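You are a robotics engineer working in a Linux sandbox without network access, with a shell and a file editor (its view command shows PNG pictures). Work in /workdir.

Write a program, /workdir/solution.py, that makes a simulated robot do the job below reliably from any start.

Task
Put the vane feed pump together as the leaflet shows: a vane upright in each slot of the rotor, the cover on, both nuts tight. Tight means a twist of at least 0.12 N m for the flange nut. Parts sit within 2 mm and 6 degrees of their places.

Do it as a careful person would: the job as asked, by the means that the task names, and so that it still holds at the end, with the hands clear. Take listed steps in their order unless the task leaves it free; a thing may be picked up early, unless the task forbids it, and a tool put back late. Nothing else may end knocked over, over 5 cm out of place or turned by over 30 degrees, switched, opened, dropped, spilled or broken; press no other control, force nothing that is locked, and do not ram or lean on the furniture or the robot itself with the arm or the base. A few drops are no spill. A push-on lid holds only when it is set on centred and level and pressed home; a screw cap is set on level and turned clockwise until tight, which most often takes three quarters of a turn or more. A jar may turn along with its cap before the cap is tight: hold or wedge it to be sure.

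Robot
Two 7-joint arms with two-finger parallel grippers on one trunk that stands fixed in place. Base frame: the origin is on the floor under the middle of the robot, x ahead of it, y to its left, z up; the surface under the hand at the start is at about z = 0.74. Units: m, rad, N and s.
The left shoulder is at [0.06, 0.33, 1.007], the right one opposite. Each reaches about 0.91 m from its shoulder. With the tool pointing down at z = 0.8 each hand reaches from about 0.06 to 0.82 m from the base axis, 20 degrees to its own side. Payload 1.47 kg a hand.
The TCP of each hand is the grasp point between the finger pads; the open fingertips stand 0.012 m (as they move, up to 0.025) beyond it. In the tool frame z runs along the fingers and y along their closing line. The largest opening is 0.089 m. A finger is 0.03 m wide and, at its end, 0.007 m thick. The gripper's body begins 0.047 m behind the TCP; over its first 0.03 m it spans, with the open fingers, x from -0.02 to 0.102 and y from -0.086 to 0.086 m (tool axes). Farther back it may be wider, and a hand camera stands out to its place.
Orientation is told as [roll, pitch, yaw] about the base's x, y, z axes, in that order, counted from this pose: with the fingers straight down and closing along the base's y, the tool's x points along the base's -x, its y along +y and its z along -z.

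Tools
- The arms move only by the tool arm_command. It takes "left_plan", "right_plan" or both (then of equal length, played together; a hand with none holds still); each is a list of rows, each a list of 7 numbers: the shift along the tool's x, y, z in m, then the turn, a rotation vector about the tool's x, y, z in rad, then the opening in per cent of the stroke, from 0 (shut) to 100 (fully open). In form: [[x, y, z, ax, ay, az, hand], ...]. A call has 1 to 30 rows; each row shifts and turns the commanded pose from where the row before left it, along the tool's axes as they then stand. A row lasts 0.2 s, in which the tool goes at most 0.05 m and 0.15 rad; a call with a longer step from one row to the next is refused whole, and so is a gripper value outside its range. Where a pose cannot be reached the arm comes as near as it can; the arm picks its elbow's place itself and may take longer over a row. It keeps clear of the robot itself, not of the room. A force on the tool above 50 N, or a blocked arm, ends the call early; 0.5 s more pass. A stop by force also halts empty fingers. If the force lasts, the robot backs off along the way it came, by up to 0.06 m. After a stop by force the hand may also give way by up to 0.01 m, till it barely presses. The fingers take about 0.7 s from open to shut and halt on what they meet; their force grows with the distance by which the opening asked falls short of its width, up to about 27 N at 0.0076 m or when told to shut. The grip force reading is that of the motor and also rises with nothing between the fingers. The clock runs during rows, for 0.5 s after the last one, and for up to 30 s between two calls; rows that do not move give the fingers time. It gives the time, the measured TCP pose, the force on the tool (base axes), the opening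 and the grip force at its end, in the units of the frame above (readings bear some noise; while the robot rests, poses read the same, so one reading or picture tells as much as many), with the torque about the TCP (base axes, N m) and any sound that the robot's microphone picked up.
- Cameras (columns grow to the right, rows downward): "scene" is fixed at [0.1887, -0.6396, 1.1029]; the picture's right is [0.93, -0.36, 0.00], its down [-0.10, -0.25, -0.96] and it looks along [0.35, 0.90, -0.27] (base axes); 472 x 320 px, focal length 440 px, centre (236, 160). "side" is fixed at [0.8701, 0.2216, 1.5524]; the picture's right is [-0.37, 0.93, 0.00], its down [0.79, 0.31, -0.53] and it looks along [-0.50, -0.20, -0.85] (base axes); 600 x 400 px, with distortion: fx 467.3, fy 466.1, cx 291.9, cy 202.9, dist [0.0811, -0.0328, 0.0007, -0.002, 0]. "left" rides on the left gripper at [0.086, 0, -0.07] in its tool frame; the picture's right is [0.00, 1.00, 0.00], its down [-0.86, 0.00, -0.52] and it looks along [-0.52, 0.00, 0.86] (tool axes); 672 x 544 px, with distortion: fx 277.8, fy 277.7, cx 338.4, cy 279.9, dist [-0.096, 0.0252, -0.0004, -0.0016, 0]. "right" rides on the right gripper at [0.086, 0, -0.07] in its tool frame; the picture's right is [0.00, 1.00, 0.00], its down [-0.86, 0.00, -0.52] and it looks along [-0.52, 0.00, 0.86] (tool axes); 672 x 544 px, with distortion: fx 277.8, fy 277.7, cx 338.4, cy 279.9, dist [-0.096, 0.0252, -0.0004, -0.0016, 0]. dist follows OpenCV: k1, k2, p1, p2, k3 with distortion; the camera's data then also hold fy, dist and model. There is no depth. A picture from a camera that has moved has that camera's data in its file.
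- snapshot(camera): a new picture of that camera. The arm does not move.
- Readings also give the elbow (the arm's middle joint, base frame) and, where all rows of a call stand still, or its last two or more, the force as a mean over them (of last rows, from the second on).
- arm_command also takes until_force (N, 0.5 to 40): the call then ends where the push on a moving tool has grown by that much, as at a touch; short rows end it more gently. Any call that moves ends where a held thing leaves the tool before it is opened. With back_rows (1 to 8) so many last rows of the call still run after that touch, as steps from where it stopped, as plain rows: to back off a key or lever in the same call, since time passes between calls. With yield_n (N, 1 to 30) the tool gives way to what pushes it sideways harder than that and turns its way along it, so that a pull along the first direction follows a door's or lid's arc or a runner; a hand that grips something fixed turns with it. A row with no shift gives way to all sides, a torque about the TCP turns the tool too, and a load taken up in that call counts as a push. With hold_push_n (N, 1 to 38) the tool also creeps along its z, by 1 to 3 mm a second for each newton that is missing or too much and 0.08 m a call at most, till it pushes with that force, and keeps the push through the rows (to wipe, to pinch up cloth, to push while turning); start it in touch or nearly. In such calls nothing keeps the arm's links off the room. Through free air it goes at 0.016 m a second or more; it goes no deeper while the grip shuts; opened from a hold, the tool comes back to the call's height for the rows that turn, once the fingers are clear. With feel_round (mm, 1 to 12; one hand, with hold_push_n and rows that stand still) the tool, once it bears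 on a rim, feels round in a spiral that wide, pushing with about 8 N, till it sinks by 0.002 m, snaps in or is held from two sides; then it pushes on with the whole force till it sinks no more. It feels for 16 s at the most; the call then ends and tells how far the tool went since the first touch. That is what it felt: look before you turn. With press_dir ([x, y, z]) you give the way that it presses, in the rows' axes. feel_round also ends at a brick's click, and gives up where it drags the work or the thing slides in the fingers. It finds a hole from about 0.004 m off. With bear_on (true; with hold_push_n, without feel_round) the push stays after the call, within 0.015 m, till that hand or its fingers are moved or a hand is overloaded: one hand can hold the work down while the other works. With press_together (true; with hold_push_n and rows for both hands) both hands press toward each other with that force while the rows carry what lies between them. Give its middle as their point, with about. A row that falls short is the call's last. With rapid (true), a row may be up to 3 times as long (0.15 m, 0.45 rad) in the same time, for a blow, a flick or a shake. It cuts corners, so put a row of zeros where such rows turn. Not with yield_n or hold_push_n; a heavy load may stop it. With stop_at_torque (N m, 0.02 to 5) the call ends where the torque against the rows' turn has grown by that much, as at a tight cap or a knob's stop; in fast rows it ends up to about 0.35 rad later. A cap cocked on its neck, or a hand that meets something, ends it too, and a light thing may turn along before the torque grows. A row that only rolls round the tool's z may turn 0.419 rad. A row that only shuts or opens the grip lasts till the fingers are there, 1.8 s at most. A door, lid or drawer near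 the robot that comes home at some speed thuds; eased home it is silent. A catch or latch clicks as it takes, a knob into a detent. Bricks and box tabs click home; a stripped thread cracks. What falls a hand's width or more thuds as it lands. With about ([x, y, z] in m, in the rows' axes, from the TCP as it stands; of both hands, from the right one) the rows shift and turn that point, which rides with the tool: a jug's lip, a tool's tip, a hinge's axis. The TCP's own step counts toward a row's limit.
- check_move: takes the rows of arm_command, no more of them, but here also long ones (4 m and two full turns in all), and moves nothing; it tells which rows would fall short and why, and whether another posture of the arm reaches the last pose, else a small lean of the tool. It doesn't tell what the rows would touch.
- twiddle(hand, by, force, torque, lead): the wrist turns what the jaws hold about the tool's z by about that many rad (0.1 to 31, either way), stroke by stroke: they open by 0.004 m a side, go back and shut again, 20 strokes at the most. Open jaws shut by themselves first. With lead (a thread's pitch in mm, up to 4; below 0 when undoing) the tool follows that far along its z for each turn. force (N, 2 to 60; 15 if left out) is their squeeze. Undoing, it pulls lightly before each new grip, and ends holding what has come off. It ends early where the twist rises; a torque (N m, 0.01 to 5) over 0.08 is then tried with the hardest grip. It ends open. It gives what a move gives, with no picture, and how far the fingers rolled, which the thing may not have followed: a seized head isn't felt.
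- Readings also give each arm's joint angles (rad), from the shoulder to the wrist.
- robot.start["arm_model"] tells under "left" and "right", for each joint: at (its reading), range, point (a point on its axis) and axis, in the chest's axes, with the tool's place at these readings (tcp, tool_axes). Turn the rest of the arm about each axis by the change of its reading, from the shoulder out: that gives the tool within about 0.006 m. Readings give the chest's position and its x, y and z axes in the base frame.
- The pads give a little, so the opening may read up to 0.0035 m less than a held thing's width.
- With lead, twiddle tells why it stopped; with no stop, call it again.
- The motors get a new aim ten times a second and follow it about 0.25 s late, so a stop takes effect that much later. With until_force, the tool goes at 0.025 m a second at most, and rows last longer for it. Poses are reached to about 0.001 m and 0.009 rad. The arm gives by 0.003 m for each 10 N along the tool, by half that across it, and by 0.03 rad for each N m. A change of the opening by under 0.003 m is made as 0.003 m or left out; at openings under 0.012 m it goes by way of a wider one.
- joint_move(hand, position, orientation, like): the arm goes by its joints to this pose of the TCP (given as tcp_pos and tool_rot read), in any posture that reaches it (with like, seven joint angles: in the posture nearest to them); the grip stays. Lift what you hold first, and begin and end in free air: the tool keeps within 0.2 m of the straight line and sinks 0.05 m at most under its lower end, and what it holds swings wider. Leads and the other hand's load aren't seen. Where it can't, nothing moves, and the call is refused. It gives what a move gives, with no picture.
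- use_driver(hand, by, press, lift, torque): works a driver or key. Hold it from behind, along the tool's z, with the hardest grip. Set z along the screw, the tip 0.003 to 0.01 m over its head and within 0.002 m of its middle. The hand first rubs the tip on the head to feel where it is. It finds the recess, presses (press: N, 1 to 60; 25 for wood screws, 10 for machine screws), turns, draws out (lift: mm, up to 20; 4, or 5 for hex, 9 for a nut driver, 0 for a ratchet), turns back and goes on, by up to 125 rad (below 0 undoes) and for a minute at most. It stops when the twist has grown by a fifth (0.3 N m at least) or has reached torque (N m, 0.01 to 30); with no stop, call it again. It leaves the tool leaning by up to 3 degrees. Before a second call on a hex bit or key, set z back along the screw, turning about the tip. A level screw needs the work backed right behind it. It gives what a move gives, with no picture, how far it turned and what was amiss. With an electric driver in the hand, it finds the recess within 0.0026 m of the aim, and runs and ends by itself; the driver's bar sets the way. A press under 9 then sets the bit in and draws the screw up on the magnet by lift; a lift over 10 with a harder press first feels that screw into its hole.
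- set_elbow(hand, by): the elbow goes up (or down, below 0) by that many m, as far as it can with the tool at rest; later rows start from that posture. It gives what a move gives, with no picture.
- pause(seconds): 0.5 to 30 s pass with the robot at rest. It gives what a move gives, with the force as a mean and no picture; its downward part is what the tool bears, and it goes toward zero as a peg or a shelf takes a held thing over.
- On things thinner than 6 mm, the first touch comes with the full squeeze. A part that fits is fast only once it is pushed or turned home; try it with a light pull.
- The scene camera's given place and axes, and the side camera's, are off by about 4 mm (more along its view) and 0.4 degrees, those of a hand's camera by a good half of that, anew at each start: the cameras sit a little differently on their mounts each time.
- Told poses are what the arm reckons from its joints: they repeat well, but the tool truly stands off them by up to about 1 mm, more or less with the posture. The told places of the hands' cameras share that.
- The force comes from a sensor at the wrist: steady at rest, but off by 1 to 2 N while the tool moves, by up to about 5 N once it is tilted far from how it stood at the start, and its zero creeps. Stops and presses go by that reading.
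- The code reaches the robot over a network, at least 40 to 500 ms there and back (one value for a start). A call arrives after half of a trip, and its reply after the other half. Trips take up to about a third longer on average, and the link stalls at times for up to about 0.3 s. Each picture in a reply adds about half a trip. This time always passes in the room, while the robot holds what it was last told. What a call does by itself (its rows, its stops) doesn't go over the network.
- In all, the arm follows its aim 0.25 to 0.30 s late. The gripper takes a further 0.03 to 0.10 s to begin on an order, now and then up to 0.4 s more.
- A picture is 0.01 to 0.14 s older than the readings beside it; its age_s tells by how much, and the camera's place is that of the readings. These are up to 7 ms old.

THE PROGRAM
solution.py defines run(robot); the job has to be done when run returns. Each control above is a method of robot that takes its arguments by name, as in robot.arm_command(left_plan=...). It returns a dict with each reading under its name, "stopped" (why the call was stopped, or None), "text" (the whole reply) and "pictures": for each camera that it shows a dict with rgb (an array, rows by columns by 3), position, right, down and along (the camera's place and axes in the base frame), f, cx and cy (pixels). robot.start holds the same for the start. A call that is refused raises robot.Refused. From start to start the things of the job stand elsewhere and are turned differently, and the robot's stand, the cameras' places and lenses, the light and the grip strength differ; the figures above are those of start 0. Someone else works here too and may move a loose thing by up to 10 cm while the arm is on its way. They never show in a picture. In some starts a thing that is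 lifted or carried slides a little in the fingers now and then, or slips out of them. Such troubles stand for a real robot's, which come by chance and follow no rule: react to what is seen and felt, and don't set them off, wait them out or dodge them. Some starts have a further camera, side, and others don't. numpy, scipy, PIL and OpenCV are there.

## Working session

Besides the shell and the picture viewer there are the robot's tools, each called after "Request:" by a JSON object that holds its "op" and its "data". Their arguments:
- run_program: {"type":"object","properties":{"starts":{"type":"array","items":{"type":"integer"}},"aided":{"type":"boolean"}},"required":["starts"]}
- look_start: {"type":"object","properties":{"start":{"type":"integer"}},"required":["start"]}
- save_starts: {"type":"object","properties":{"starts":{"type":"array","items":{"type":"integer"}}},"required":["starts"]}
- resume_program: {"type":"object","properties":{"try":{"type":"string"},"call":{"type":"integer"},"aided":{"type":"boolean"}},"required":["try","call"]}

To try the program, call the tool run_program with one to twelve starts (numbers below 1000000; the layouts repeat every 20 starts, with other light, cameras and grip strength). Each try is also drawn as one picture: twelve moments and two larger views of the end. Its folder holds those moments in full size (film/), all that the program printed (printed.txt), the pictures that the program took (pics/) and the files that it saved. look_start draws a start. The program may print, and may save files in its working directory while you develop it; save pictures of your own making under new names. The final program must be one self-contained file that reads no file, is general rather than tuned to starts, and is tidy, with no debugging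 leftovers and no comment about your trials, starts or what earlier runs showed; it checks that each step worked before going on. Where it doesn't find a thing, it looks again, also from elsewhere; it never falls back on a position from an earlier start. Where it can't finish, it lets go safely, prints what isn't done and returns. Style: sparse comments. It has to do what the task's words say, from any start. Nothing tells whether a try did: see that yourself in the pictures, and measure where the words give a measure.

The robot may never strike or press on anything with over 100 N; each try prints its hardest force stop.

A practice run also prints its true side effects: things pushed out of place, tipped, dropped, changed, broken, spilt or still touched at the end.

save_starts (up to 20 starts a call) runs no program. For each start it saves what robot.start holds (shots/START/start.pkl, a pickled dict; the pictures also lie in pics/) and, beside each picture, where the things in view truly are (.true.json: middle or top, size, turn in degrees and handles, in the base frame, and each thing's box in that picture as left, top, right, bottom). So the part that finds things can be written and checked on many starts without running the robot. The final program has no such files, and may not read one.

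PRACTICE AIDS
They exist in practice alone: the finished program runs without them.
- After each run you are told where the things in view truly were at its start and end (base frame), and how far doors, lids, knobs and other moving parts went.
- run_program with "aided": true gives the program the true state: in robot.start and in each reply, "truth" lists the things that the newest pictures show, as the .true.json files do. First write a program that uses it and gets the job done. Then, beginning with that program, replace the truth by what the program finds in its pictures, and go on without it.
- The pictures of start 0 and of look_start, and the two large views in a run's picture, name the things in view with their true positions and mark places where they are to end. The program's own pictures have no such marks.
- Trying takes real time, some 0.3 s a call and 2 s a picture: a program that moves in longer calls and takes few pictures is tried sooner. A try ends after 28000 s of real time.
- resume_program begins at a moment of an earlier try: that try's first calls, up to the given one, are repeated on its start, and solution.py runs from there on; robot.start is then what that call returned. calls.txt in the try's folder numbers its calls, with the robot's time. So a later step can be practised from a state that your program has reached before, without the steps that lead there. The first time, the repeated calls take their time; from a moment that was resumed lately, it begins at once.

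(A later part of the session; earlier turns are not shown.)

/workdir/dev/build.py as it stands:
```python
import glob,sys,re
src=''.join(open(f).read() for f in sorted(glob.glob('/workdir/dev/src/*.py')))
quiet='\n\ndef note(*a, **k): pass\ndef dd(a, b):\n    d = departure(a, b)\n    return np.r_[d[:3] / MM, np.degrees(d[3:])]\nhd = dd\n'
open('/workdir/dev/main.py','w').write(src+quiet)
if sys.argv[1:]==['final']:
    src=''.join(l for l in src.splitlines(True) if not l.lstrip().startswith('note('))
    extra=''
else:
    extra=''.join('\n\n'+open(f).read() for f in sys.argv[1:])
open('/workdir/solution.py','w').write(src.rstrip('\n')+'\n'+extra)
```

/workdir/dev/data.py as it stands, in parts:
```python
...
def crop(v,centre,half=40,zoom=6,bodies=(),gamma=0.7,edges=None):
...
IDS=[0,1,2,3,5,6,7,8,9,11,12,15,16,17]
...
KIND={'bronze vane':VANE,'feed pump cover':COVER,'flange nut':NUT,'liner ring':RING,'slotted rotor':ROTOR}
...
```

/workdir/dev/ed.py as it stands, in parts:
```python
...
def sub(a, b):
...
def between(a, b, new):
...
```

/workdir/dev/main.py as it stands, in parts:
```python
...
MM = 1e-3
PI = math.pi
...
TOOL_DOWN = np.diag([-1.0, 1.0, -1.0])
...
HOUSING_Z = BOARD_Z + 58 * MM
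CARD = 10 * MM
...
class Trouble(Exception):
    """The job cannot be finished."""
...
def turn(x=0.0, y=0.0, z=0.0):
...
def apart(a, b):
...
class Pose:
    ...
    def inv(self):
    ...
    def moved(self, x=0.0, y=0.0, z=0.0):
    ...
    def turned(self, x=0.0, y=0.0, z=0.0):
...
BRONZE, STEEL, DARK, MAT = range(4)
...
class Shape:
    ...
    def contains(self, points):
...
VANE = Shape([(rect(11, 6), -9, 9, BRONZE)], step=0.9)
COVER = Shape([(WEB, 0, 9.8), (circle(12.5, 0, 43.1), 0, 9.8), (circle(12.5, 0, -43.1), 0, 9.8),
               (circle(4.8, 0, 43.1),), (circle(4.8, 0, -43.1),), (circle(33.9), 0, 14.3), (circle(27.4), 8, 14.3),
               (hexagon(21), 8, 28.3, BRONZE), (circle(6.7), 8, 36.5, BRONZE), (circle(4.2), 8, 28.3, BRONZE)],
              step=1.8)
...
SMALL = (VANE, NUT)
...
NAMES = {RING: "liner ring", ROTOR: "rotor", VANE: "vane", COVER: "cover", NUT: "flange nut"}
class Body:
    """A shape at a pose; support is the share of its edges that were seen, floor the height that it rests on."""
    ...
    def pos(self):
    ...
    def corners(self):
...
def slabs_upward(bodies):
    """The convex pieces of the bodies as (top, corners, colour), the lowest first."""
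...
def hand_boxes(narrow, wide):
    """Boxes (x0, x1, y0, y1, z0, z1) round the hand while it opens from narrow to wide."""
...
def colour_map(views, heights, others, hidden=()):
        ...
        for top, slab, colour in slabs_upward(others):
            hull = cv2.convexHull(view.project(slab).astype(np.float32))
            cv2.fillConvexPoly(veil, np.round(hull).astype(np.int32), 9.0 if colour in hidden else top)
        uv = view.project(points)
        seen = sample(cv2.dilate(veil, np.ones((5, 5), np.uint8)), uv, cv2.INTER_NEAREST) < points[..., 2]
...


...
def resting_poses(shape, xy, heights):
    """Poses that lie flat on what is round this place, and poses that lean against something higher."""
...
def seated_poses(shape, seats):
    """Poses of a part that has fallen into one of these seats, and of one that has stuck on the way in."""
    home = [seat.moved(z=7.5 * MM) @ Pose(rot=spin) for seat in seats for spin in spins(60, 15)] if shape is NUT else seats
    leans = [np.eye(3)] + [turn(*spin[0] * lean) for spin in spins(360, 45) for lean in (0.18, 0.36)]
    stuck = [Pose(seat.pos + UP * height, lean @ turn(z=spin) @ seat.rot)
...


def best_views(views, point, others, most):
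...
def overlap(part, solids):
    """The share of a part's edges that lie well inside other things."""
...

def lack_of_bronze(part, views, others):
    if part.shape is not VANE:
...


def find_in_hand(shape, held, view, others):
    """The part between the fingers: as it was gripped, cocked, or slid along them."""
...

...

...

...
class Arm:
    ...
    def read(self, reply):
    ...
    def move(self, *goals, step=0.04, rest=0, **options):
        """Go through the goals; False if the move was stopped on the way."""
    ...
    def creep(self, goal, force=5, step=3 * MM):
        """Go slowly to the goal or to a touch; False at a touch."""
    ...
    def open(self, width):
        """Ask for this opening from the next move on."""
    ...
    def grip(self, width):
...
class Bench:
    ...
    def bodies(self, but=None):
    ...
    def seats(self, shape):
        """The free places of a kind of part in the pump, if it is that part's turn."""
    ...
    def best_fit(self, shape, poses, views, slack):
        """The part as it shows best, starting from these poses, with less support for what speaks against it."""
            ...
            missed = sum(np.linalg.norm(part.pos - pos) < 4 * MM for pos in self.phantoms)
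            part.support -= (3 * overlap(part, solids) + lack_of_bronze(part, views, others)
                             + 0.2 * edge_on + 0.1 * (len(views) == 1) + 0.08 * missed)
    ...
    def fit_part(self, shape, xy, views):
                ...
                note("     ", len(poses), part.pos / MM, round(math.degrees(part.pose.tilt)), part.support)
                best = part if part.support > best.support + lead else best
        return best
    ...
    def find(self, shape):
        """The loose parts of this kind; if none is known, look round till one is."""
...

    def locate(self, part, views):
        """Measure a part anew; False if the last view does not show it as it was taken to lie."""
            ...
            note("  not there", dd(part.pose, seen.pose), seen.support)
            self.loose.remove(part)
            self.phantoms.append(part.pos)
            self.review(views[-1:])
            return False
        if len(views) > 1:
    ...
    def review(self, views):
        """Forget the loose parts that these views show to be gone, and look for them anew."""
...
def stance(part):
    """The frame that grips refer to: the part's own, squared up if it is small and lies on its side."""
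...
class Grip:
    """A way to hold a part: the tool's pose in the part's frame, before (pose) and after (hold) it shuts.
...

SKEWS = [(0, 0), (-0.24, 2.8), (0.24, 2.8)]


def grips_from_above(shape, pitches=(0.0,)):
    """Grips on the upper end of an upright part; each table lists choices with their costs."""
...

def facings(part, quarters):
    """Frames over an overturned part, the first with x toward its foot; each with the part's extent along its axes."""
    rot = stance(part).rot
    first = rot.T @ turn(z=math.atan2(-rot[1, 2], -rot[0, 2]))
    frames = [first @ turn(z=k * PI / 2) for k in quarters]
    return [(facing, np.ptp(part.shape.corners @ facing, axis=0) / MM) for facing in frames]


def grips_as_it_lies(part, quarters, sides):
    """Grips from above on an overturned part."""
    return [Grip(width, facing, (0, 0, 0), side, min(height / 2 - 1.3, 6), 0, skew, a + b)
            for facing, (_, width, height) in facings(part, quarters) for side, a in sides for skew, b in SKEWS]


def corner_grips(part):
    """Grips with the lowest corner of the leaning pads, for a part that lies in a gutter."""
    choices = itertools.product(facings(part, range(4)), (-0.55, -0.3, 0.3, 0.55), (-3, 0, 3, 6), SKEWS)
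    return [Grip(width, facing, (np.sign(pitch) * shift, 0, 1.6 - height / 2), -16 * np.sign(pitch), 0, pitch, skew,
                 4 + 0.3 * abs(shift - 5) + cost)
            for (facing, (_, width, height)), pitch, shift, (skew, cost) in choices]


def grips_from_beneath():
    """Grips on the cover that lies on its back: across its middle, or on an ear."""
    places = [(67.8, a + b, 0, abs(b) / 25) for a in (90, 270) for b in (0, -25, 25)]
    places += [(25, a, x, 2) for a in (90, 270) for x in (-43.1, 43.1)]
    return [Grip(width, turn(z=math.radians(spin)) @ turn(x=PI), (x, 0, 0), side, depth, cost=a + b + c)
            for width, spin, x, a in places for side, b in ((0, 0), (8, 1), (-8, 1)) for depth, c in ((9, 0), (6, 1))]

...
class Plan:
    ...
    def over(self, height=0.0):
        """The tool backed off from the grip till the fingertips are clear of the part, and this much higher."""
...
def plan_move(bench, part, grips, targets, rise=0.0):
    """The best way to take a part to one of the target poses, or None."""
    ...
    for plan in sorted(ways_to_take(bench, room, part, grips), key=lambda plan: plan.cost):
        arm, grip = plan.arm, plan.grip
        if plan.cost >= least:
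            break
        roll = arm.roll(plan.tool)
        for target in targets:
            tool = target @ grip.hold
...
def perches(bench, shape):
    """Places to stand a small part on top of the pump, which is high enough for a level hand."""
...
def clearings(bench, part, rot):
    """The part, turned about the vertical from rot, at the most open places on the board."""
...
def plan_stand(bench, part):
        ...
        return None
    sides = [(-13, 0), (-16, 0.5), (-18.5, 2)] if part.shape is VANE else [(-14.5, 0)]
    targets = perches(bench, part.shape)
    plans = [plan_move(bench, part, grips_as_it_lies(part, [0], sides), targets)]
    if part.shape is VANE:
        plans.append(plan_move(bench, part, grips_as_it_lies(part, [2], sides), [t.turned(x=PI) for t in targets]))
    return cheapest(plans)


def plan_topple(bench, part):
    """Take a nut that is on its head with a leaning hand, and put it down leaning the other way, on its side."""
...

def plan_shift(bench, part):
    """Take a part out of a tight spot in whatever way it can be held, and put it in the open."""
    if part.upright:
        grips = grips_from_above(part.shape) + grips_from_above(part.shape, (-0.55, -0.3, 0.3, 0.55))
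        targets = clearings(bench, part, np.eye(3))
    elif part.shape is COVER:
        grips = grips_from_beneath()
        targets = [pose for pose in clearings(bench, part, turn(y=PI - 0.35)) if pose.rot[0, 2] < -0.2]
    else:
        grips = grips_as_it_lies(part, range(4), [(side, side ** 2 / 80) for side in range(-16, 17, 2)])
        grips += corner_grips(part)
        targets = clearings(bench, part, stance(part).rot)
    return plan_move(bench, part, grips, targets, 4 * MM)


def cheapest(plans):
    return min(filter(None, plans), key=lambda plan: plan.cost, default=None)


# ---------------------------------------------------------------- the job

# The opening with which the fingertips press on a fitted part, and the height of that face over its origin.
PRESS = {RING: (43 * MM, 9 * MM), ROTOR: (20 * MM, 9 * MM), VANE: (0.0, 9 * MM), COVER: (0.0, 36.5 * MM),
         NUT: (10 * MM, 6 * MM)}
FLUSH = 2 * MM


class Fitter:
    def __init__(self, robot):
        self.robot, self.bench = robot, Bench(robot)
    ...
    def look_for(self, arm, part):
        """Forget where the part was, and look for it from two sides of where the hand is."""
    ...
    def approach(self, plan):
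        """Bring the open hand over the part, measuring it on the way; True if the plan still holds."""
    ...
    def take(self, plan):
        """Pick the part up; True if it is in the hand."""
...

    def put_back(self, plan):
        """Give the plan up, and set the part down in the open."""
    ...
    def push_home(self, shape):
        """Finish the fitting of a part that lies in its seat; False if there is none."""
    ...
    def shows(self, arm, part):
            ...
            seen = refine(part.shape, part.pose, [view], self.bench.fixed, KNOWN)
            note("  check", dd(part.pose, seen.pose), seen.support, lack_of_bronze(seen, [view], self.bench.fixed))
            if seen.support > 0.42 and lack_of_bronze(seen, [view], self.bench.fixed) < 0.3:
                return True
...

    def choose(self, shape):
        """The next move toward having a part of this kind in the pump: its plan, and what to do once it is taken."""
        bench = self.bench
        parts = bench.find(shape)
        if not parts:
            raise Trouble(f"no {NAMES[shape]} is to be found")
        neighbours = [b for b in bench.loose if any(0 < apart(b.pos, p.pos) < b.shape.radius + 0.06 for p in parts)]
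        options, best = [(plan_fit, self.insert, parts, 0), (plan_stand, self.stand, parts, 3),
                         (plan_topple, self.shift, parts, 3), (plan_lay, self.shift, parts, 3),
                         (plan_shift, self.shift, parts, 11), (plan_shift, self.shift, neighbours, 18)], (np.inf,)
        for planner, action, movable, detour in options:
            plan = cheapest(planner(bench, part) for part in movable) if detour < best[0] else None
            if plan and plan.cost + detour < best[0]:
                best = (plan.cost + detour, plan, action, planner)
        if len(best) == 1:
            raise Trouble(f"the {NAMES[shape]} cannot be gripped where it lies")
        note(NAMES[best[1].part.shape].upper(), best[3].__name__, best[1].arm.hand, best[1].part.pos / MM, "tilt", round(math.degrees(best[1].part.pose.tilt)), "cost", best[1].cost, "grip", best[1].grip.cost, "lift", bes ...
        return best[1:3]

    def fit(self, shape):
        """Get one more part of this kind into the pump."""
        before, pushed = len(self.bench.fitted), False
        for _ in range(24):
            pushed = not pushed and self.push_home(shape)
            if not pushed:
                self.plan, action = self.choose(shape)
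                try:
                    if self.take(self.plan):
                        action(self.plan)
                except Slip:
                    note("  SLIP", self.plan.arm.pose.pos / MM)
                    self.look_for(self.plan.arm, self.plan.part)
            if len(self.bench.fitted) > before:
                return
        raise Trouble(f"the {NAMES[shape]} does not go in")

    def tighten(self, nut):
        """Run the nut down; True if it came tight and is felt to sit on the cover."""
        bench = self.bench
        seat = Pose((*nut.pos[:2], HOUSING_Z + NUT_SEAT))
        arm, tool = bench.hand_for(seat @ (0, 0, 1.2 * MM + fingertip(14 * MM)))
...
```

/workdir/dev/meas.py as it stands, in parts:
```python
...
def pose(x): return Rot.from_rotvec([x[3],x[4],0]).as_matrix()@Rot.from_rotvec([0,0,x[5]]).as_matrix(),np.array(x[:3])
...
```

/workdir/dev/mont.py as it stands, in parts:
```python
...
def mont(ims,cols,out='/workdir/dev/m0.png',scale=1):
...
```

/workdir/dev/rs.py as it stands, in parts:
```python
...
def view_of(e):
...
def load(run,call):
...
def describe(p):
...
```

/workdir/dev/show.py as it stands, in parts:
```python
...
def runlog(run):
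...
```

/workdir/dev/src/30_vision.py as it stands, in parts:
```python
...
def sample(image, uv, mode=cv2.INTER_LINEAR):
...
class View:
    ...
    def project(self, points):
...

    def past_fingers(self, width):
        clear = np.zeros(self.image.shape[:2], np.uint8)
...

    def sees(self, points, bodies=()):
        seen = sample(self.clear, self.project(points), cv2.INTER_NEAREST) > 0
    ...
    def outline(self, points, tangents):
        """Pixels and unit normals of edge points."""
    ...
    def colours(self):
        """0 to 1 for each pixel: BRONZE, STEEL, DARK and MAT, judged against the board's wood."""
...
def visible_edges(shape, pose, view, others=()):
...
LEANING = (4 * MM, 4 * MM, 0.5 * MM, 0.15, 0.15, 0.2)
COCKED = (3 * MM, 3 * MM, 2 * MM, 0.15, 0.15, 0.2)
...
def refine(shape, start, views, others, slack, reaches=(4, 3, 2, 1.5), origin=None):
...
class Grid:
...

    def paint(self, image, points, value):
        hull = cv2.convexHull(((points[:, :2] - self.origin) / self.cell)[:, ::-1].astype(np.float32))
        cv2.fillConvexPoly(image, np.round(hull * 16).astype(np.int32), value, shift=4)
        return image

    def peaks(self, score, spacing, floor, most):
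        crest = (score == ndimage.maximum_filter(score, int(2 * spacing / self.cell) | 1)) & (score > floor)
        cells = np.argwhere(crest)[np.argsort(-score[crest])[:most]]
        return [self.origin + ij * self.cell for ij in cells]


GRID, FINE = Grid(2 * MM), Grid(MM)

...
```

View /workdir/dev/m0.png

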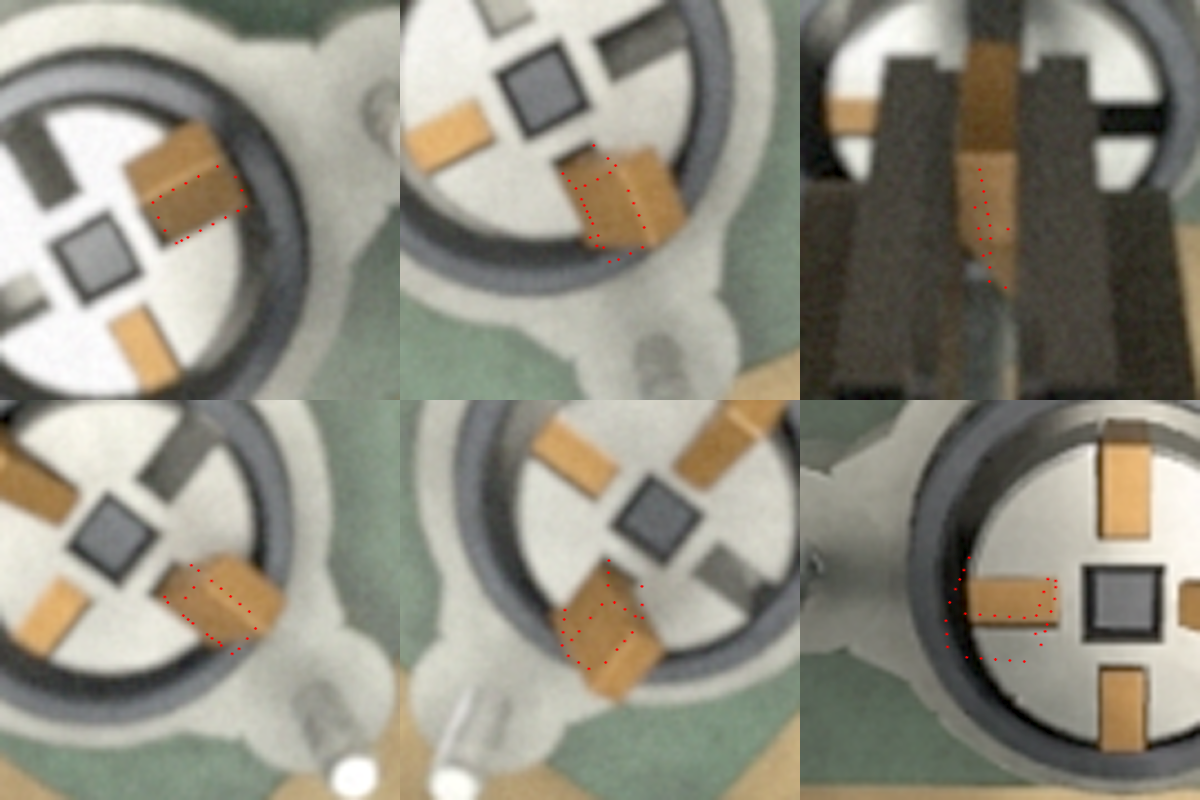

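```bash
cd /workdir/dev; rm -rf src_v3; cp -r src src_v3; cat > e1.py <<'E'
from ed import *
between('    def past_fingers(self, width):', '    def sees(', '''    def paint(self, image, points, value):
        hull = cv2.convexHull(self.project(points).astype(np.float32))
        return cv2.fillConvexPoly(image, np.round(hull).astype(np.int32), value)

    def past_fingers(self, width):
        clear = np.zeros(self.image.shape[:2], np.uint8)
        clear[4:-54, 4:-4] = 1
        for box in hand_boxes(width, width)[:10]:
            self.paint(clear, self.tool @ list(itertools.product(*box.reshape(3, 2))), 0)
        return cv2.erode(clear, np.ones((5, 5), np.uint8))

''')
sub('''            hull = cv2.convexHull(view.project(slab).astype(np.float32))
            cv2.fillConvexPoly(veil, np.round(hull).astype(np.int32), 9.0 if colour in hidden else top)
''', '''            view.paint(veil, slab, 9.0 if colour in hidden else top)
''')
between('def lack_of_bronze(', 'def find_in_hand', '''def colour_misfit(part, views, others):
    """How much bronze is missing on a vane, and how much shows round its outline."""
    if part.shape is not VANE:
        return 0.0
    points, on, off = part.pose @ (VANE.points * (0.55, 0.4, 0.93)), [], []
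    for view in views:
        own = view.paint(np.zeros_like(view.clear), part.corners, 1)
        known = own.copy()
        for slab in (slab for _, slab, colour in slabs_upward(others) if colour == BRONZE):
            view.paint(known, slab, 1)
        rim = cv2.dilate(own, None, iterations=5) & ~cv2.dilate(known, None, iterations=2) & view.clear
        on.extend(sample(view.colours, view.project(points))[view.sees(points, others), BRONZE])
        off.extend(view.colours[rim > 0, BRONZE])
    return max(0.75 - sum(on) / (len(on) + 1), 0.0) + max(sum(off) / (len(off) + 1) - 0.08, 0.0)


''')
sub('3 * overlap(part, solids) + lack_of_bronze(', '3 * overlap(part, solids) + colour_misfit(')
sub('seen.support, lack_of_bronze(seen', 'seen.support, colour_misfit(seen')
sub('0.42 and lack_of_bronze(seen', '0.42 and colour_misfit(seen')

between('def facings(part, quarters):', 'def grips_from_beneath', '''def facings(part, quarters):
    """Level frames over a tilted part, the first with x toward its foot; each with the part's extent along its axes."""
    frame = stance(part)
    first = frame.rot.T @ turn(z=math.atan2(-frame.rot[1, 2], -frame.rot[0, 2]))
    turns = [first @ turn(z=k * PI / 2) for k in quarters]
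    return [(facing, np.ptp(frame.inv() @ part.corners @ facing, axis=0) / MM) for facing in turns]


def grips_beside_an_end(part, quarter):
    """Grips from above on a lying part that leave one end sticking out beside the pads."""
    sides = [(-13, 0), (-16, 0.5), (-18.5, 2)] if part.shape is VANE else [(-14.5, 0)]
    return [Grip(width, facing, (0, 0, 0), side, min(height / 2 - 1.3, 6), 0, skew, a + b)
            for facing, (_, width, height) in facings(part, [quarter]) for side, a in sides for skew, b in SKEWS]


def pinches(part):
    """Grips on a tilted part with whatever bit of the pads can get at it."""
    points = stance(part).inv() @ (part.pose @ part.shape.points) / MM
    for (facing, (_, width, _)), pitch in itertools.product(facings(part, range(4)), (0, *PITCHES)):
        x, _, z = (points @ facing @ TOOL_DOWN @ turn(y=pitch)).T
        for side, depth in itertools.product(range(-18, 19, 2), range(-6, 7)):
            covered = np.mean((abs(x + side) < 15) & (z + np.maximum(abs(x + side) - 11, 0) < depth))
            for skew, cost in SKEWS * bool(covered > 0.15):
                yield Grip(width, facing, (0, 0, 0), side, depth, pitch, skew,
                           cost + 3 * abs(pitch) + 10 * (1 - covered) ** 2)


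''')
sub('SKEWS = [(0, 0), (-0.24, 2.8), (0.24, 2.8)]\n', 'SKEWS = [(0, 0), (-0.24, 2.8), (0.24, 2.8)]\nPITCHES = (-0.55, -0.3, 0.3, 0.55)\n')
between("    sides = [(-13, 0), (-16, 0.5), (-18.5, 2)] if part.shape is VANE else [(-14.5, 0)]\n    targets", 'def plan_topple', '''    targets = perches(bench, part.shape)
    plans = [plan_move(bench, part, grips_beside_an_end(part, 0), targets)]
    if part.shape is VANE:
        plans.append(plan_move(bench, part, grips_beside_an_end(part, 2), [t.turned(x=PI) for t in targets]))
    return cheapest(plans)


''')
between('def plan_shift(', 'def cheapest', '''def plan_shift(bench, part):
    """Take a part out of a tight spot in whatever way it can be held, and put it in the open."""
    choices = []
    if part.upright:
        grips = grips_from_above(part.shape) + grips_from_above(part.shape, PITCHES)
        choices.append((grips, clearings(bench, part, np.eye(3))))
    elif part.shape is COVER:
        targets = [pose for pose in clearings(bench, part, turn(y=PI - 0.35)) if pose.rot[0, 2] < -0.2]
        choices.append((grips_from_beneath(), targets))
    if not choices or (part.leaning and part.shape in SMALL):
        choices.append((pinches(part), clearings(bench, part, stance(part).rot)))
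    return cheapest(plan_move(bench, part, grips, targets, 4 * MM) for grips, targets in choices)


def plan_drag(bench, part):
    """Bear on the top of a part with the shut fingertips, and drag it a little way where least is in the way."""
    def blocked(way):
        path = (part.pose @ part.shape.points)[:, None] + way * np.linspace(0.1, 1, 10)[:, None]
        return np.mean(heights[FINE.index(path)] > path[..., 2] + 1.5 * MM)

    frame, heights = stance(part), bench.heights(but=part)
    top = part.corners[part.corners[:, 2] > part.top - MM].mean(0)
    grips = [Grip(0, frame.rot.T @ spin, (top - part.pos) @ spin / MM + (0, y, 0), side, 0, cost=abs(y) + abs(side) / 4)
             for spin in spins(360, 30) for side in (0, -6, 6, -11, 11) for y in (0, -3, 3)]
    ways = sorted((spin[:, 0] * 15 * MM for spin in spins(360, 30)), key=blocked)[:3]
    return plan_move(bench, part, grips, [frame.moved(*way) for way in ways])


''')
sub('''        arm, grip = plan.arm, plan.grip
        if not self.approach(plan):
            return False
        tool = plan.tool
''', '''        arm, grip, tool = plan.arm, plan.grip, plan.tool
''')
sub('''    def put_back(self, plan):''', '''    def drag(self, plan):
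        arm = plan.arm
        arm.open(0)
        if arm.move(plan.over(), step=0.01, rest=3, until_force=8):
            arm.creep(plan.tool.moved(z=-4 * MM), force=3, step=1.5 * MM)
            note("  on top", dd(plan.tool, arm.pose), arm.halted, arm.force)
            arm.creep(arm.aim.moved(*(plan.target.pos - plan.part.pos) * (1, 1, 0)), force=10)
            note("  dragged", dd(plan.tool, arm.pose), arm.halted, arm.force)
        self.bench.mishaps.append((arm, plan.tool))
        self.look_for(arm, plan.part)

    def put_back(self, plan):''')
between('    def choose(self, shape):', '    def tighten(', '''    def choose(self, shape):
        """The next move toward having a part of this kind in the pump: its plan and its action, or None."""
        bench, best, least = self.bench, None, np.inf
        parts = bench.find(shape)
        if not parts:
            raise Trouble(f"no {NAMES[shape]} is to be found")
        parts = [part for part in parts if part.top > HOUSING_Z] or parts
        neighbours = [b for b in bench.loose if any(0 < apart(b.pos, p.pos) < b.shape.radius + 0.06 for p in parts)]
        options = [(plan_fit, self.insert, parts, 0), (plan_stand, self.stand, parts, 3),
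                   (plan_topple, self.shift, parts, 3), (plan_lay, self.shift, parts, 3),
                   (plan_shift, self.shift, parts, 11), (plan_shift, self.shift, neighbours, 18),
                   (plan_drag, self.drag, parts, 26)]
        for planner, action, movable, detour in options:
            plan = cheapest(planner(bench, part) for part in movable) if detour < least else None
            if plan and plan.cost + detour < least:
                best, least = (plan, action), plan.cost + detour
                note("", end="") or setattr(self, "planner", planner.__name__)
        note(*((NAMES[best[0].part.shape].upper(), self.planner, best[0].arm.hand, best[0].part.pos / MM, "tilt", round(math.degrees(best[0].part.pose.tilt)), "cost", best[0].cost, "grip", best[0].grip.cost, "lift", best[0].lift / MM) if best else ("NO PLAN",)))
        return best

    def advance(self, shape):
        """Make one move with a part of this kind; parts that cannot be got at are looked for anew."""
        choice = self.choose(shape)
        if not choice:
            for part in self.bench.find(shape):
                self.bench.doubt(part)
            return
        plan, action = choice
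        self.plan = plan
        try:
            if self.approach(plan) and (action == self.drag or self.take(plan)):
                action(plan)
        except Slip:
            note("  SLIP", plan.arm.pose.pos / MM)
            self.look_for(plan.arm, plan.part)

    def fit(self, shape):
        """Get one more part of this kind into the pump."""
        before, pushed = len(self.bench.fitted), False
        for _ in range(24):
            pushed = not pushed and self.push_home(shape)
            if not pushed:
                self.advance(shape)
            if len(self.bench.fitted) > before:
                return
        raise Trouble(f"the {NAMES[shape]} cannot be got into the pump")

''')
sub('''            self.loose.remove(part)
            self.phantoms.append(part.pos)
            self.review(views[-1:])
''', '''            self.doubt(part)
            self.review(views[-1:])
''')
sub('''    def locate(self, part, views):''', '''    def doubt(self, part):
        self.loose.remove(part)
        self.phantoms.append(part.pos)

    def locate(self, part, views):''')
E
python3 e1.py; python3 build.py x_log.py x_run.py; cat t2.py t_find.py; cat > t_x.py <<'E'
exec(open('rs.py').read())
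for run,call in (('021_start37',202),('021_start14',266),('021_start2',261)):
    f,*_=load(run,call); t=time.time(); c=f.choose(VANE); print(round(time.time()-t,1),'s'); c and describe(c[0])
E
python3 t_x.py
```

```text
exec(open('rs.py').read())
import sys,glob,re
def after(run,call):
    f,name,*a=load(run,call); b=f.bench; L,F=runlog(run)
    t=open(glob.glob(f'/workdir/runs/{run}*/log.txt')[0]).read(); k=int(re.search(rf'<{call}>.*?\[v(\d+)\]',t,re.S).group(1))
    print(run,call,name,k); b.loose.remove(a[-1].part if isinstance(a[-1],Plan) else a[-1])
    V=[view_of(L[k]),view_of(L[k+1])]; t=time.time(); b.review(V); print(round(time.time()-t,1),'s'); return b,V
if __name__=='__main__':
    for a in sys.argv[1:]:
        run,call=a.split(':'); b,V=after(run,int(call))
    if b.loose: draw(b,V,b.loose[-1:],45)
from data import *
import main,sys
N=[]
main.note=lambda *a,**k: N.append(a)
res={}
def bench_views(i):
    arms,V=scene(i); a=arms['left']; vs=[v for v in V if v.tag[:3] in('sur','hou')]
    b=Bench.__new__(Bench); b.arms=[arms['right'],arms['left']]; b.housing=Body(HOUSING,Pose(a.H.pos)); b.board=Pose((*a.B.pos[:2],BOARD_Z),level(a.B.pose.rot)); b.fitted=[]; b.mishaps=[]; b.phantoms=[]; b.loose=[]
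    b.clutter,things=clutter_map(colour_map(vs,TABLE_Z+3*MM,b.fixed),b.board)
    b.searchable=(ndimage.distance_transform_edt(floor_map(b.board) < BOARD_Z - MM) * GRID.cell < 0.16)&~ndimage.binary_dilation(things, iterations=3)
    return b,vs
if __name__=='__main__':
  for i in [int(a) for a in sys.argv[1:]] or IDS:
    b,vs=bench_views(i); t0=time.time(); N.clear(); b.spot(vs); T=parts(i); out=[]
    for p in b.loose:
        shape=p.shape; t=min((t for t in T if KIND[t['name']] is shape),key=lambda t:apart(t['centre'],p.pos))
        e=(p.pose@np.array([0,0,.0183 if shape is COVER else 0])-t['centre'])*1000; tilt=math.degrees(p.pose.tilt)
        bad=abs(e).max()>1.5 or abs(tilt-t['tilt'])>4
        out.append(f"{NAMES[shape].split()[-1][:2]} {p.support:.2f}"+('L' if p.leaning else '')+(f" !!{e.round(1)} t{tilt:.0f}/{t['tilt']}" if bad else ''))
    out+=['MISSING '+NAMES[s] for s in KIT if b.missing(s)]
    out+=['| rejected '+' '.join(f'{n[4]:.2f}' for n in N if n[0]=='     ' and n[4]>0.4 and all(apart(n[2]*MM,t['centre'])>0.02 for t in T))]
    res[i]=[(KN,p.pose,p.floor) for p in b.loose for KN,S in KIND.items() if S is p.shape]
    print(i,round(time.time()-t0,1),'; '.join(out),flush=True)
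  pickle.dump(res,open(f'found_{list(res)[0]}.pkl','wb'))
VANE plan_shift left [546.97  92.66 819.64] tilt 46 cost 3.52 grip 2.96 lift 0.0
20.6 s
left cost 3.5 2.9606401384083054 w 6.3 part [546.97  92.66 819.64] tip [546.97  92.66 820.64] lean 0.0 0.0 tilt 46 46 lift 0.0 to [503.  216.  757.5]
VANE plan_shift right [497.21 -61.48 819.8 ] tilt 126 cost 3.89 grip 3.37 lift 0.0
9.9 s
right cost 3.9 3.374243079584774 w 6.6 part [497.21 -61.48 819.8 ] tip [497.31 -59.48 820.8 ] lean 0.0 0.0 tilt 126 126 lift 0.0 to [466.   65.  757.5]
VANE plan_shift right [505.37 -62.87 815.5 ] tilt 90 cost 8.32 grip 6.9 lift 0.0
10.0 s
right cost 8.3 6.9036548442906565 w 18.0 part [505.37 -62.87 815.5 ] tip [517.33 -63.87 820.5 ] lean 0.0 0.0 tilt 90 90 lift 0.0 to [ 419.  -161.   757.5]
```

```bash
cd /workdir/dev; cat > e1.py <<'E'
from ed import *
between('''    points = stance(part).inv() @ (part.pose @ part.shape.points) / MM
''', '''            for skew, cost in SKEWS * bool''', '''    radius = part.shape.radius
    bulk = lattice(radius, radius / 10, np.linspace(-radius, radius, 21))
    points = stance(part).inv() @ (part.pose @ bulk[part.shape.contains(bulk)]) / MM
    for (facing, (_, width, _)), pitch in itertools.product(facings(part, range(4)), (0, *PITCHES)):
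        x, _, z = (points @ facing @ TOOL_DOWN @ turn(y=pitch)).T
        for side, depth in itertools.product(range(-18, 19, 2), range(-6, 7)):
            covered = np.mean((abs(x + side) < 15) & (z + np.maximum(abs(x + side) - 11, 0) < depth - 0.7))
''')
sub('bool(covered > 0.15)', 'bool(covered > 0.12)')
E
python3 e1.py; python3 build.py x_log.py x_run.py; python3 t_x.py; python3 t2.py 021_start37:129 2>&1 | tail -12; cat t_plan2.py | head -30; (python3 t_find.py 0 1 2 3 4 5 6 > a.txt &) ; python3 t_find.py 7 8 9 11 12 14 17 > b.txt; sleep 5; cat a.txt b.txt
```

```text
VANE plan_shift left [546.97  92.66 819.64] tilt 46 cost 4.74 grip 4.19 lift 0.0
17.6 s
left cost 4.7 4.186851211072663 w 6.3 part [546.97  92.66 819.64] tip [546.96  90.66 820.64] lean 0.0 0.0 tilt 46 46 lift 0.0 to [503.  216.  757.5]
VANE plan_shift right [497.21 -61.48 819.8 ] tilt 126 cost 4.82 grip 4.31 lift 0.0
7.9 s
right cost 4.8 4.306104489726174 w 6.6 part [497.21 -61.48 819.8 ] tip [497.21 -61.48 820.8 ] lean 0.0 0.0 tilt 126 126 lift 0.0 to [466.   65.  757.5]
VANE plan_drag right [505.37 -62.87 815.5 ] tilt 90 cost 5.28 grip 2.75 lift 0.0
6.9 s
right cost 5.3 2.75 w 0.0 part [505.37 -62.87 815.5 ] tip [514.9  -57.37 821.  ] lean 0.0 0.0 tilt 90 90 lift 0.0 to [520.37 -62.87 815.5 ]
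021_start37 129 look_for 29
    try vane [552.  60.]
      1 [547.36  60.62 810.99] 0 0.23
      72 [549.57  59.34 828.3 ] 0 0.41
      85 [547.73  60.09 817.07] 11 0.63
      432 [550.86  59.71 819.36] 29 0.6
  spot vane [547.73  60.09 817.07] 10.67 0.63 True
2.7 s
from t_find import *
F={}
for f in glob.glob('found_*.pkl'): F.update(pickle.load(open(f,'rb')))
def bench_of(i):
    b,_=bench_views(i); b.loose=[Body(KIND[k],p,floor=z) for k,p,z in F[i]]; return b
if __name__=='__main__':
  b=bench_of(17); nut=[p for p in b.loose if p.shape is NUT and p.pos[1]<-0.14][0]
  def show(p):
    if not p: return print(None)
    t=p.tool; c=[t@(x*MM,0,fingertip(p.grip.width)) for x in (-16,16)]
    r=p.target@p.grip.hold; c2=[(r@(x*MM,0,fingertip(p.grip.width)))[2]/MM for x in (-16,16)]
    fin=p.target@stance(p.part).inv()@p.part.pose
    print(p.arm.hand,round(p.cost,1),p.grip.cost,round(p.grip.width/MM,1),'part',p.part.pos/MM,'corners',c[0]/MM,c[1]/MM,'lean',round(PI-t.tilt,2),round(PI-r.tilt,2),'tilt',round(math.degrees(p.part.pose.tilt)),round(math.degrees(fin.tilt)),'lift',round(p.lift/MM,1),np.array(c2))
  show(plan_shift(b,nut))
  for shape,rot in ((NUT,turn(x=PI)),(RING,turn(z=.4)@turn(x=PI/2)),(ROTOR,turn(z=2)@turn(x=PI/2))):
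    p=Body(shape,resting(shape,rot,(0.44,-0.06),BOARD_Z),floor=BOARD_Z); b.loose.append(p); t0=time.time(); show(plan_tip(b,p)); print(time.time()-t0); b.loose.remove(p)
0 7.5 co 0.84; ri 0.81; ro 0.84; nu 0.77; nu 0.80; va 0.90; va 0.84; va 0.73; va 0.85; | rejected 
1 24.6 co 0.83; ri 0.79; ro 0.88; nu 0.87; nu 0.62 !![-0.5 -0.6  0. ] t100/95; va 0.92; va 0.86; va 0.84; va 0.85; | rejected 
2 7.7 co 0.85; ri 0.84; ro 0.85; nu 0.78; nu 0.81; va 0.89; va 0.94; va 0.75; va 0.93; | rejected 
3 9.4 co 0.81; ri 0.81L; ro 0.81; nu 0.86; nu 0.82; va 0.90; va 0.88; va 0.84; va 0.88L; | rejected 
7 8.9 co 0.84; ri 0.67; ro 0.89L; nu 0.77; nu 0.82; va 0.84; va 0.79; va 0.73; va 0.83; | rejected 
8 23.6 co 0.83L; ri 0.78; ro 0.90; nu 0.84; nu 0.77; va 0.84; va 0.85; va 0.87; va 0.76; | rejected 
9 26.8 co 0.81L; ri 0.78; ro 0.84; nu 0.84; nu 0.83; va 0.82; va 0.82; va 0.65; va 0.85; | rejected 
11 10.6 co 0.84; ri 0.82; ro 0.86; nu 0.71; nu 0.86; va 0.85; va 0.80; va 0.67L !![ 0.2 -0.7  0. ] t85/90; va 0.80; | rejected 
12 41.1 co 0.78; ri 0.81L; ro 0.83L; nu 0.77; nu 0.83; va 0.89; va 0.81; va 0.84; va 0.87; | rejected Traceback (most recent call last):
  File "/workdir/dev/t_find.py", line 14, in <module>
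    b,vs=bench_views(i); t0=time.time(); N.clear(); b.spot(vs); T=parts(i); out=[]
         ~~~~~~~~~~~^^^
  File "/workdir/dev/t_find.py", line 7, in bench_views
    arms,V=scene(i); a=arms['left']; vs=[v for v in V if v.tag[:3] in('sur','hou')]
           ~~~~~^^^
  File "/workdir/dev/data.py", line 37, in scene
    arms,V=survey(i)
           ~~~~~~^^^
  File "/workdir/dev/data.py", line 18, in survey
    return load([f for f in sorted(glob.glob(f'/workdir/runs/00[67]_start{i}/views.pkl'))][-1],i)
                ~~~~~~~~~~~~~~~~~~~~~~~~~~~~~~~~~~~~~~~~~~~~~~~~~~~~~~~~~~~~~~~~~~~~~~~~~~^^^^
IndexError: list index out of range
Traceback (most recent call last):
  File "/workdir/dev/t_find.py", line 14, in <module>
    b,vs=bench_views(i); t0=time.time(); N.clear(); b.spot(vs); T=parts(i); out=[]
         ~~~~~~~~~~~^^^
  File "/workdir/dev/t_find.py", line 7, in bench_views
    arms,V=scene(i); a=arms['left']; vs=[v for v in V if v.tag[:3] in('sur','hou')]
           ~~~~~^^^
  File "/workdir/dev/data.py", line 37, in scene
    arms,V=survey(i)
           ~~~~~~^^^
  File "/workdir/dev/data.py", line 18, in survey
    return load([f for f in sorted(glob.glob(f'/workdir/runs/00[67]_start{i}/views.pkl'))][-1],i)
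                ~~~~~~~~~~~~~~~~~~~~~~~~~~~~~~~~~~~~~~~~~~~~~~~~~~~~~~~~~~~~~~~~~~~~~~~~~~^^^^
IndexError: list index out of range
```

```bash
cd /workdir/dev; grep -n "^IDS" data.py; cat > t_x.py <<'E'
exec(open('rs.py').read())
import show,mont
f,name,*a=load('021_start37',129); b=f.bench; L,F=runlog('021_start37'); b.loose.remove(a[-1]); V=[view_of(L[29]),view_of(L[30])]
xy=np.array([.552,.060]); h=b.heights(ceiling=CARD)
flat,lean=resting_poses(VANE,xy,h); home,stuck=seated_poses(VANE,[s for s in b.seats(VANE) if apart(s.pos,xy)<VANE.radius])
P=[b.best_fit(VANE,stuck,V,COCKED),b.best_fit(VANE,lean,V,LEANING)]
P.append(refine(VANE,P[1].pose,V,b.bodies(),COCKED))
for p in P: print(p.pos/MM,math.degrees(p.pose.tilt),p.support,overlap(p,b.bodies()),colour_misfit(p,V,b.bodies()),p.foot/MM)
mont.mont([show.crop(v,P[0].pos,45,200/45,[visible_edges(VANE,p.pose,v,b.bodies())[0]]) for v in V for p in P],3)
E
python3 t_x.py
```

```text
31:IDS=[0,1,2,3,5,6,7,8,9,11,12,15,16,17]
[547.73  60.09 817.07] 10.67494337622123 0.6282530292576435 0.0 0.11808634 [549.04  55.36 807.26]
[550.86  59.71 819.36] 28.823861278732537 0.5974332111052908 0.021739130434782608 0.0 [549.3   65.16 809.97]
[550.84  59.73 819.89] 29.280482161320457 0.7246376811594203 0.021739130434782608 0.0 [548.95  54.53 810.42]
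```

View /workdir/dev/m0.png

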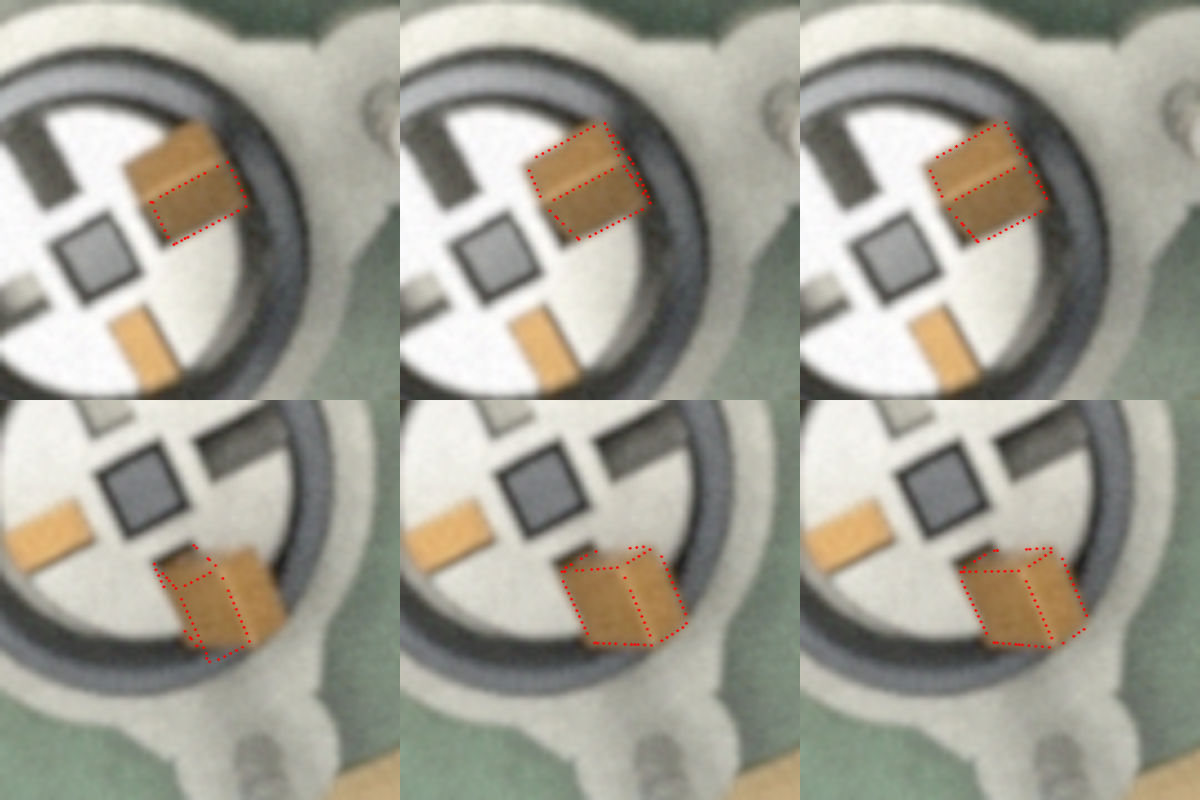

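```bash
cd /workdir/dev; cat > e1.py <<'E'
from ed import *
sub('+ max(sum(off) / (len(off) + 1) - 0.08, 0.0)', '+ 2 * max(sum(off) / (len(off) + 1) - 0.06, 0.0)')
sub('''                best = part if part.support > best.support + lead else best''', '''                best = part if part.support > best.support + lead * (not best.leaning) else best''')
sub('for lean in (0.18, 0.36)]', 'for lean in (0.18, 0.36, 0.54)]')
E
python3 e1.py; python3 build.py x_log.py x_run.py; python3 t2.py 021_start37:129 | tail -6; cat > t_x.py <<'E'
exec(open('rs.py').read())
import glob,re,sys
out=[]
for d in sorted(glob.glob('/workdir/runs/02[01]_*')+glob.glob('/workdir/runs/019_*')):
    run=d.split('/')[-1]
    try: L,F=runlog(run)
    except Exception as e: continue
    seen=set()
    for x in F:
        if x['shape']=='VANE' and x['support']>0.8 and x['n']==1 and x['at'] not in seen and x['at']>10:
            seen.add(x['at']); v=view_of(L[x['at']]); 
            if v.width<0.013 and abs(x['pose'][0][2]-v.tool.pos[2])<0.03: continue
            p=Body(VANE,Pose(*x['pose'])); o=[Body(SHAPES[n],Pose(a,b)) for n,a,b in x['others']]
            m=colour_misfit(p,[v],o); out.append(m)
            if m>0.02: print(run,x['at'],round(m,2),p.pos/MM)
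print(len(out))
E
python3 t_x.py
```

```text
      1 [547.36  60.62 810.99] 0 0.08
      72 [549.57  59.34 828.3 ] 0 0.28
      125 [551.59  60.1  823.49] 29 0.69
      432 [550.86  59.71 819.36] 29 0.6
  spot vane [551.59  60.1  823.49] 28.61 0.69 True
2.9 s
020_start35 21 0.23 [281.9   51.7  748.75]
020_start35 23 0.06 [529.35 -29.24 748.95]
020_start35 27 0.42 [281.65  51.6  748.78]
020_start35 31 0.3 [281.56  51.72 748.83]
020_start35 35 0.32 [281.72  51.31 748.71]
020_start37 65 0.48 [547.36  63.09 829.06]
020_start37 73 0.23 [540.2   62.85 819.42]
020_start37 74 0.05 [545.77  61.64 818.9 ]
021_start14 34 0.13 [497.68 -62.31 835.04]
021_start14 36 0.75 [ 579.93 -269.67  748.84]
021_start14 37 0.37 [ 580.26 -269.37  748.84]
021_start14 48 0.75 [ 579.7  -269.77  748.86]
021_start2 43 0.74 [472.76  32.76 776.24]
021_start35 39 0.07 [283.91 167.65 742.73]
021_start35 49 0.13 [561.53 -32.18 745.26]
021_start35 76 0.77 [ 484.52 -266.68  745.69]
021_start37 22 0.75 [ 569.86 -129.71  761.03]
169
```

```bash
cd /workdir/dev; cat > t_x.py <<'E'
exec(open('rs.py').read())
import show,mont
ims=[]
for run,k in (('020_start35',21),('020_start35',27),('020_start37',65),('020_start37',73),('021_start14',34),('021_start14',36),('021_start14',37),('021_start2',43),('021_start35',39),('021_start35',49),('021_start35',76),('021_start37',22)):
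    L,F=runlog(run); x=next(x for x in F if x['shape']=='VANE' and x['support']>0.8 and x['n']==1 and x['at']==k)
    v=view_of(L[k]); p=Body(VANE,Pose(*x['pose'])); o=[Body(SHAPES[n],Pose(a,b)) for n,a,b in x['others']]
    ims.append(show.crop(v,p.pos,36,140/36,[visible_edges(VANE,p.pose,v,o)[0][::2]]))
mont.mont(ims,4)
E
python3 t_x.py
```

```text
(no output)
```

View /workdir/dev/m0.png

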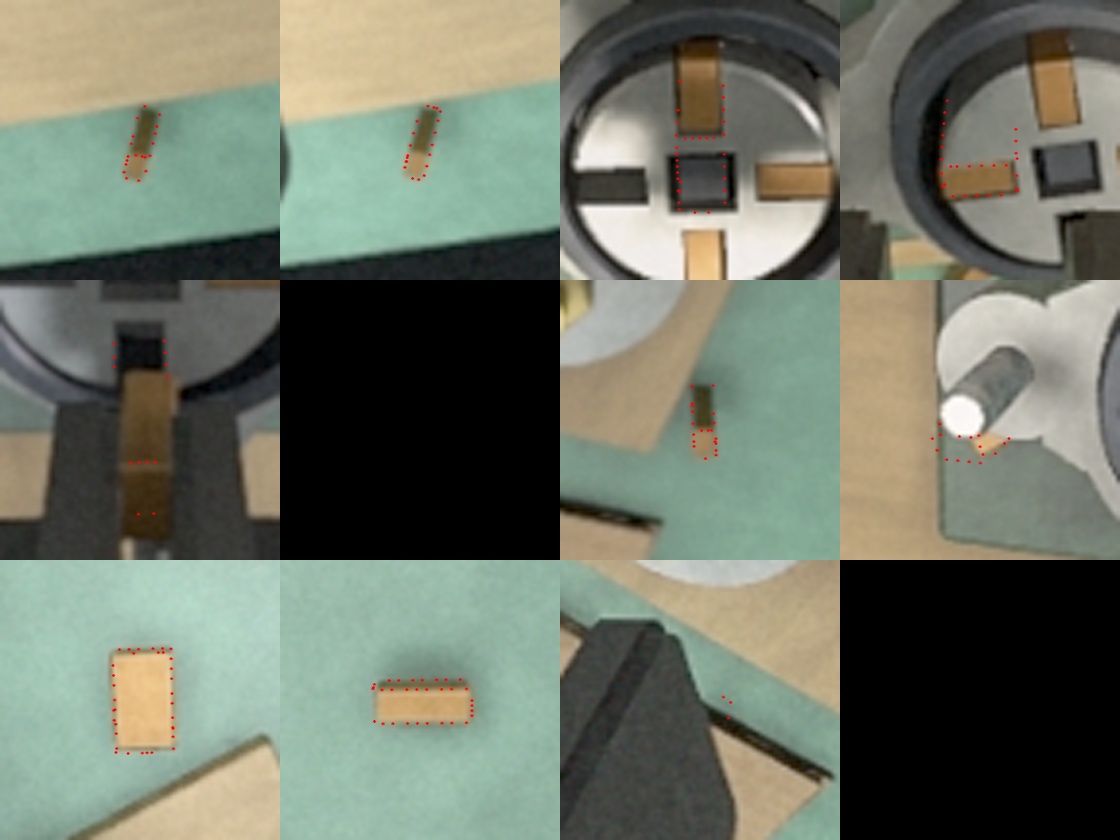

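```bash
cd /workdir/dev; for d in ../runs/01[5-9]_* ../runs/02*; do r=$(basename $d); [ -f $d/log.txt ] && echo $r $(./lg $r 'spot vane' | head -4 | sed 's/.*\[\(.*\)\] /\1 /' | awk '{printf "z%d:%s ", $3, $5}'); done; cat > t_x.py <<'E'
from t_find import *
for i in IDS:
    b,vs=bench_views(i); F={}
    for f in glob.glob('found_*.pkl'): F.update(pickle.load(open(f,'rb')))
    if i not in F: continue
    P=[Body(KIND[k],p) for k,p,z in F[i]]; out=[]
    for p in P:
        if p.shape is VANE:
            o=b.fixed+[q for q in P if q is not p]; V=best_views(vs,p.pos,o,4); out.append(f'z{p.pos[2]/MM:.0f}:{colour_misfit(p,V,o):.2f}')
    print(i,*out)
E
python3 t_x.py
```

```text
015_start27 z760:0.77 z742:0.78 z760:0.78 z760:0.81
015_start29 z761:0.87 z745:0.73 z748:0.86 z748:0.77
015_start31 z760:0.75 z742:0.78 z748:0.8 z748:0.8
015_start32 z760:0.88 z742:0.89 z760:0.81 z760:0.75
015_start35 z760:0.84 z742:0.78 z748:0.79 z748:0.9
015_start37 z760:0.77 z760:0.83 z748:0.81 z748:0.91
016_start37 z0:
017_start32 z760:0.91 z742:0.88 z760:0.8 z760:0.79
017_start35 z760:0.78 z742:0.83 z748:0.84 z748:0.84
017_start37 z760:0.82 z760:0.83 z748:0.78 z748:0.89
020_start14 z760:0.81 z760:0.84 z748:0.91 z748:0.82
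020_start2 z760:0.78 z760:0.89 z748:0.81 z748:0.85
020_start35 z760:0.82 z742:0.77 z748:0.86 z748:0.83
020_start37 z760:0.75 z760:0.84 z748:0.8 z748:0.88
021_start14 z760:0.82 z760:0.81 z748:0.89 z748:0.79
021_start2 z760:0.83 z760:0.96 z748:0.78 z748:0.85
021_start35 z760:0.88 z742:0.75 z748:0.89 z748:0.86
021_start37 z761:0.71 z748:0.72 z748:0.61 z761:0.9
0 z761:0.00 z761:0.00 z749:0.00 z749:0.00
1 z761:0.00 z761:0.00 z761:0.00 z761:0.00
2 z761:0.00 z761:0.00 z749:0.00 z749:0.00
3 z761:0.00 z761:0.00 z761:0.00 z748:0.00
5 z761:0.00 z761:0.00 z761:0.00 z749:0.11
6 z761:0.00 z749:0.00 z761:0.00 z749:0.00
7 z761:0.00 z743:0.00 z761:0.00 z761:0.00
8 z761:0.00 z761:0.00 z761:0.00 z761:0.06
9 z761:0.00 z749:0.00 z745:0.08 z749:0.00
11 z761:0.00 z749:0.00 z743:0.15 z749:0.00
12 z761:0.00 z761:0.00 z743:0.00 z761:0.00
15 z761:0.00 z749:0.00 z749:0.00 z743:0.10
16 z743:0.00 z761:0.00 z761:0.00 z761:0.07
17 z761:0.00 z761:0.00 z749:0.00 z749:0.00
```

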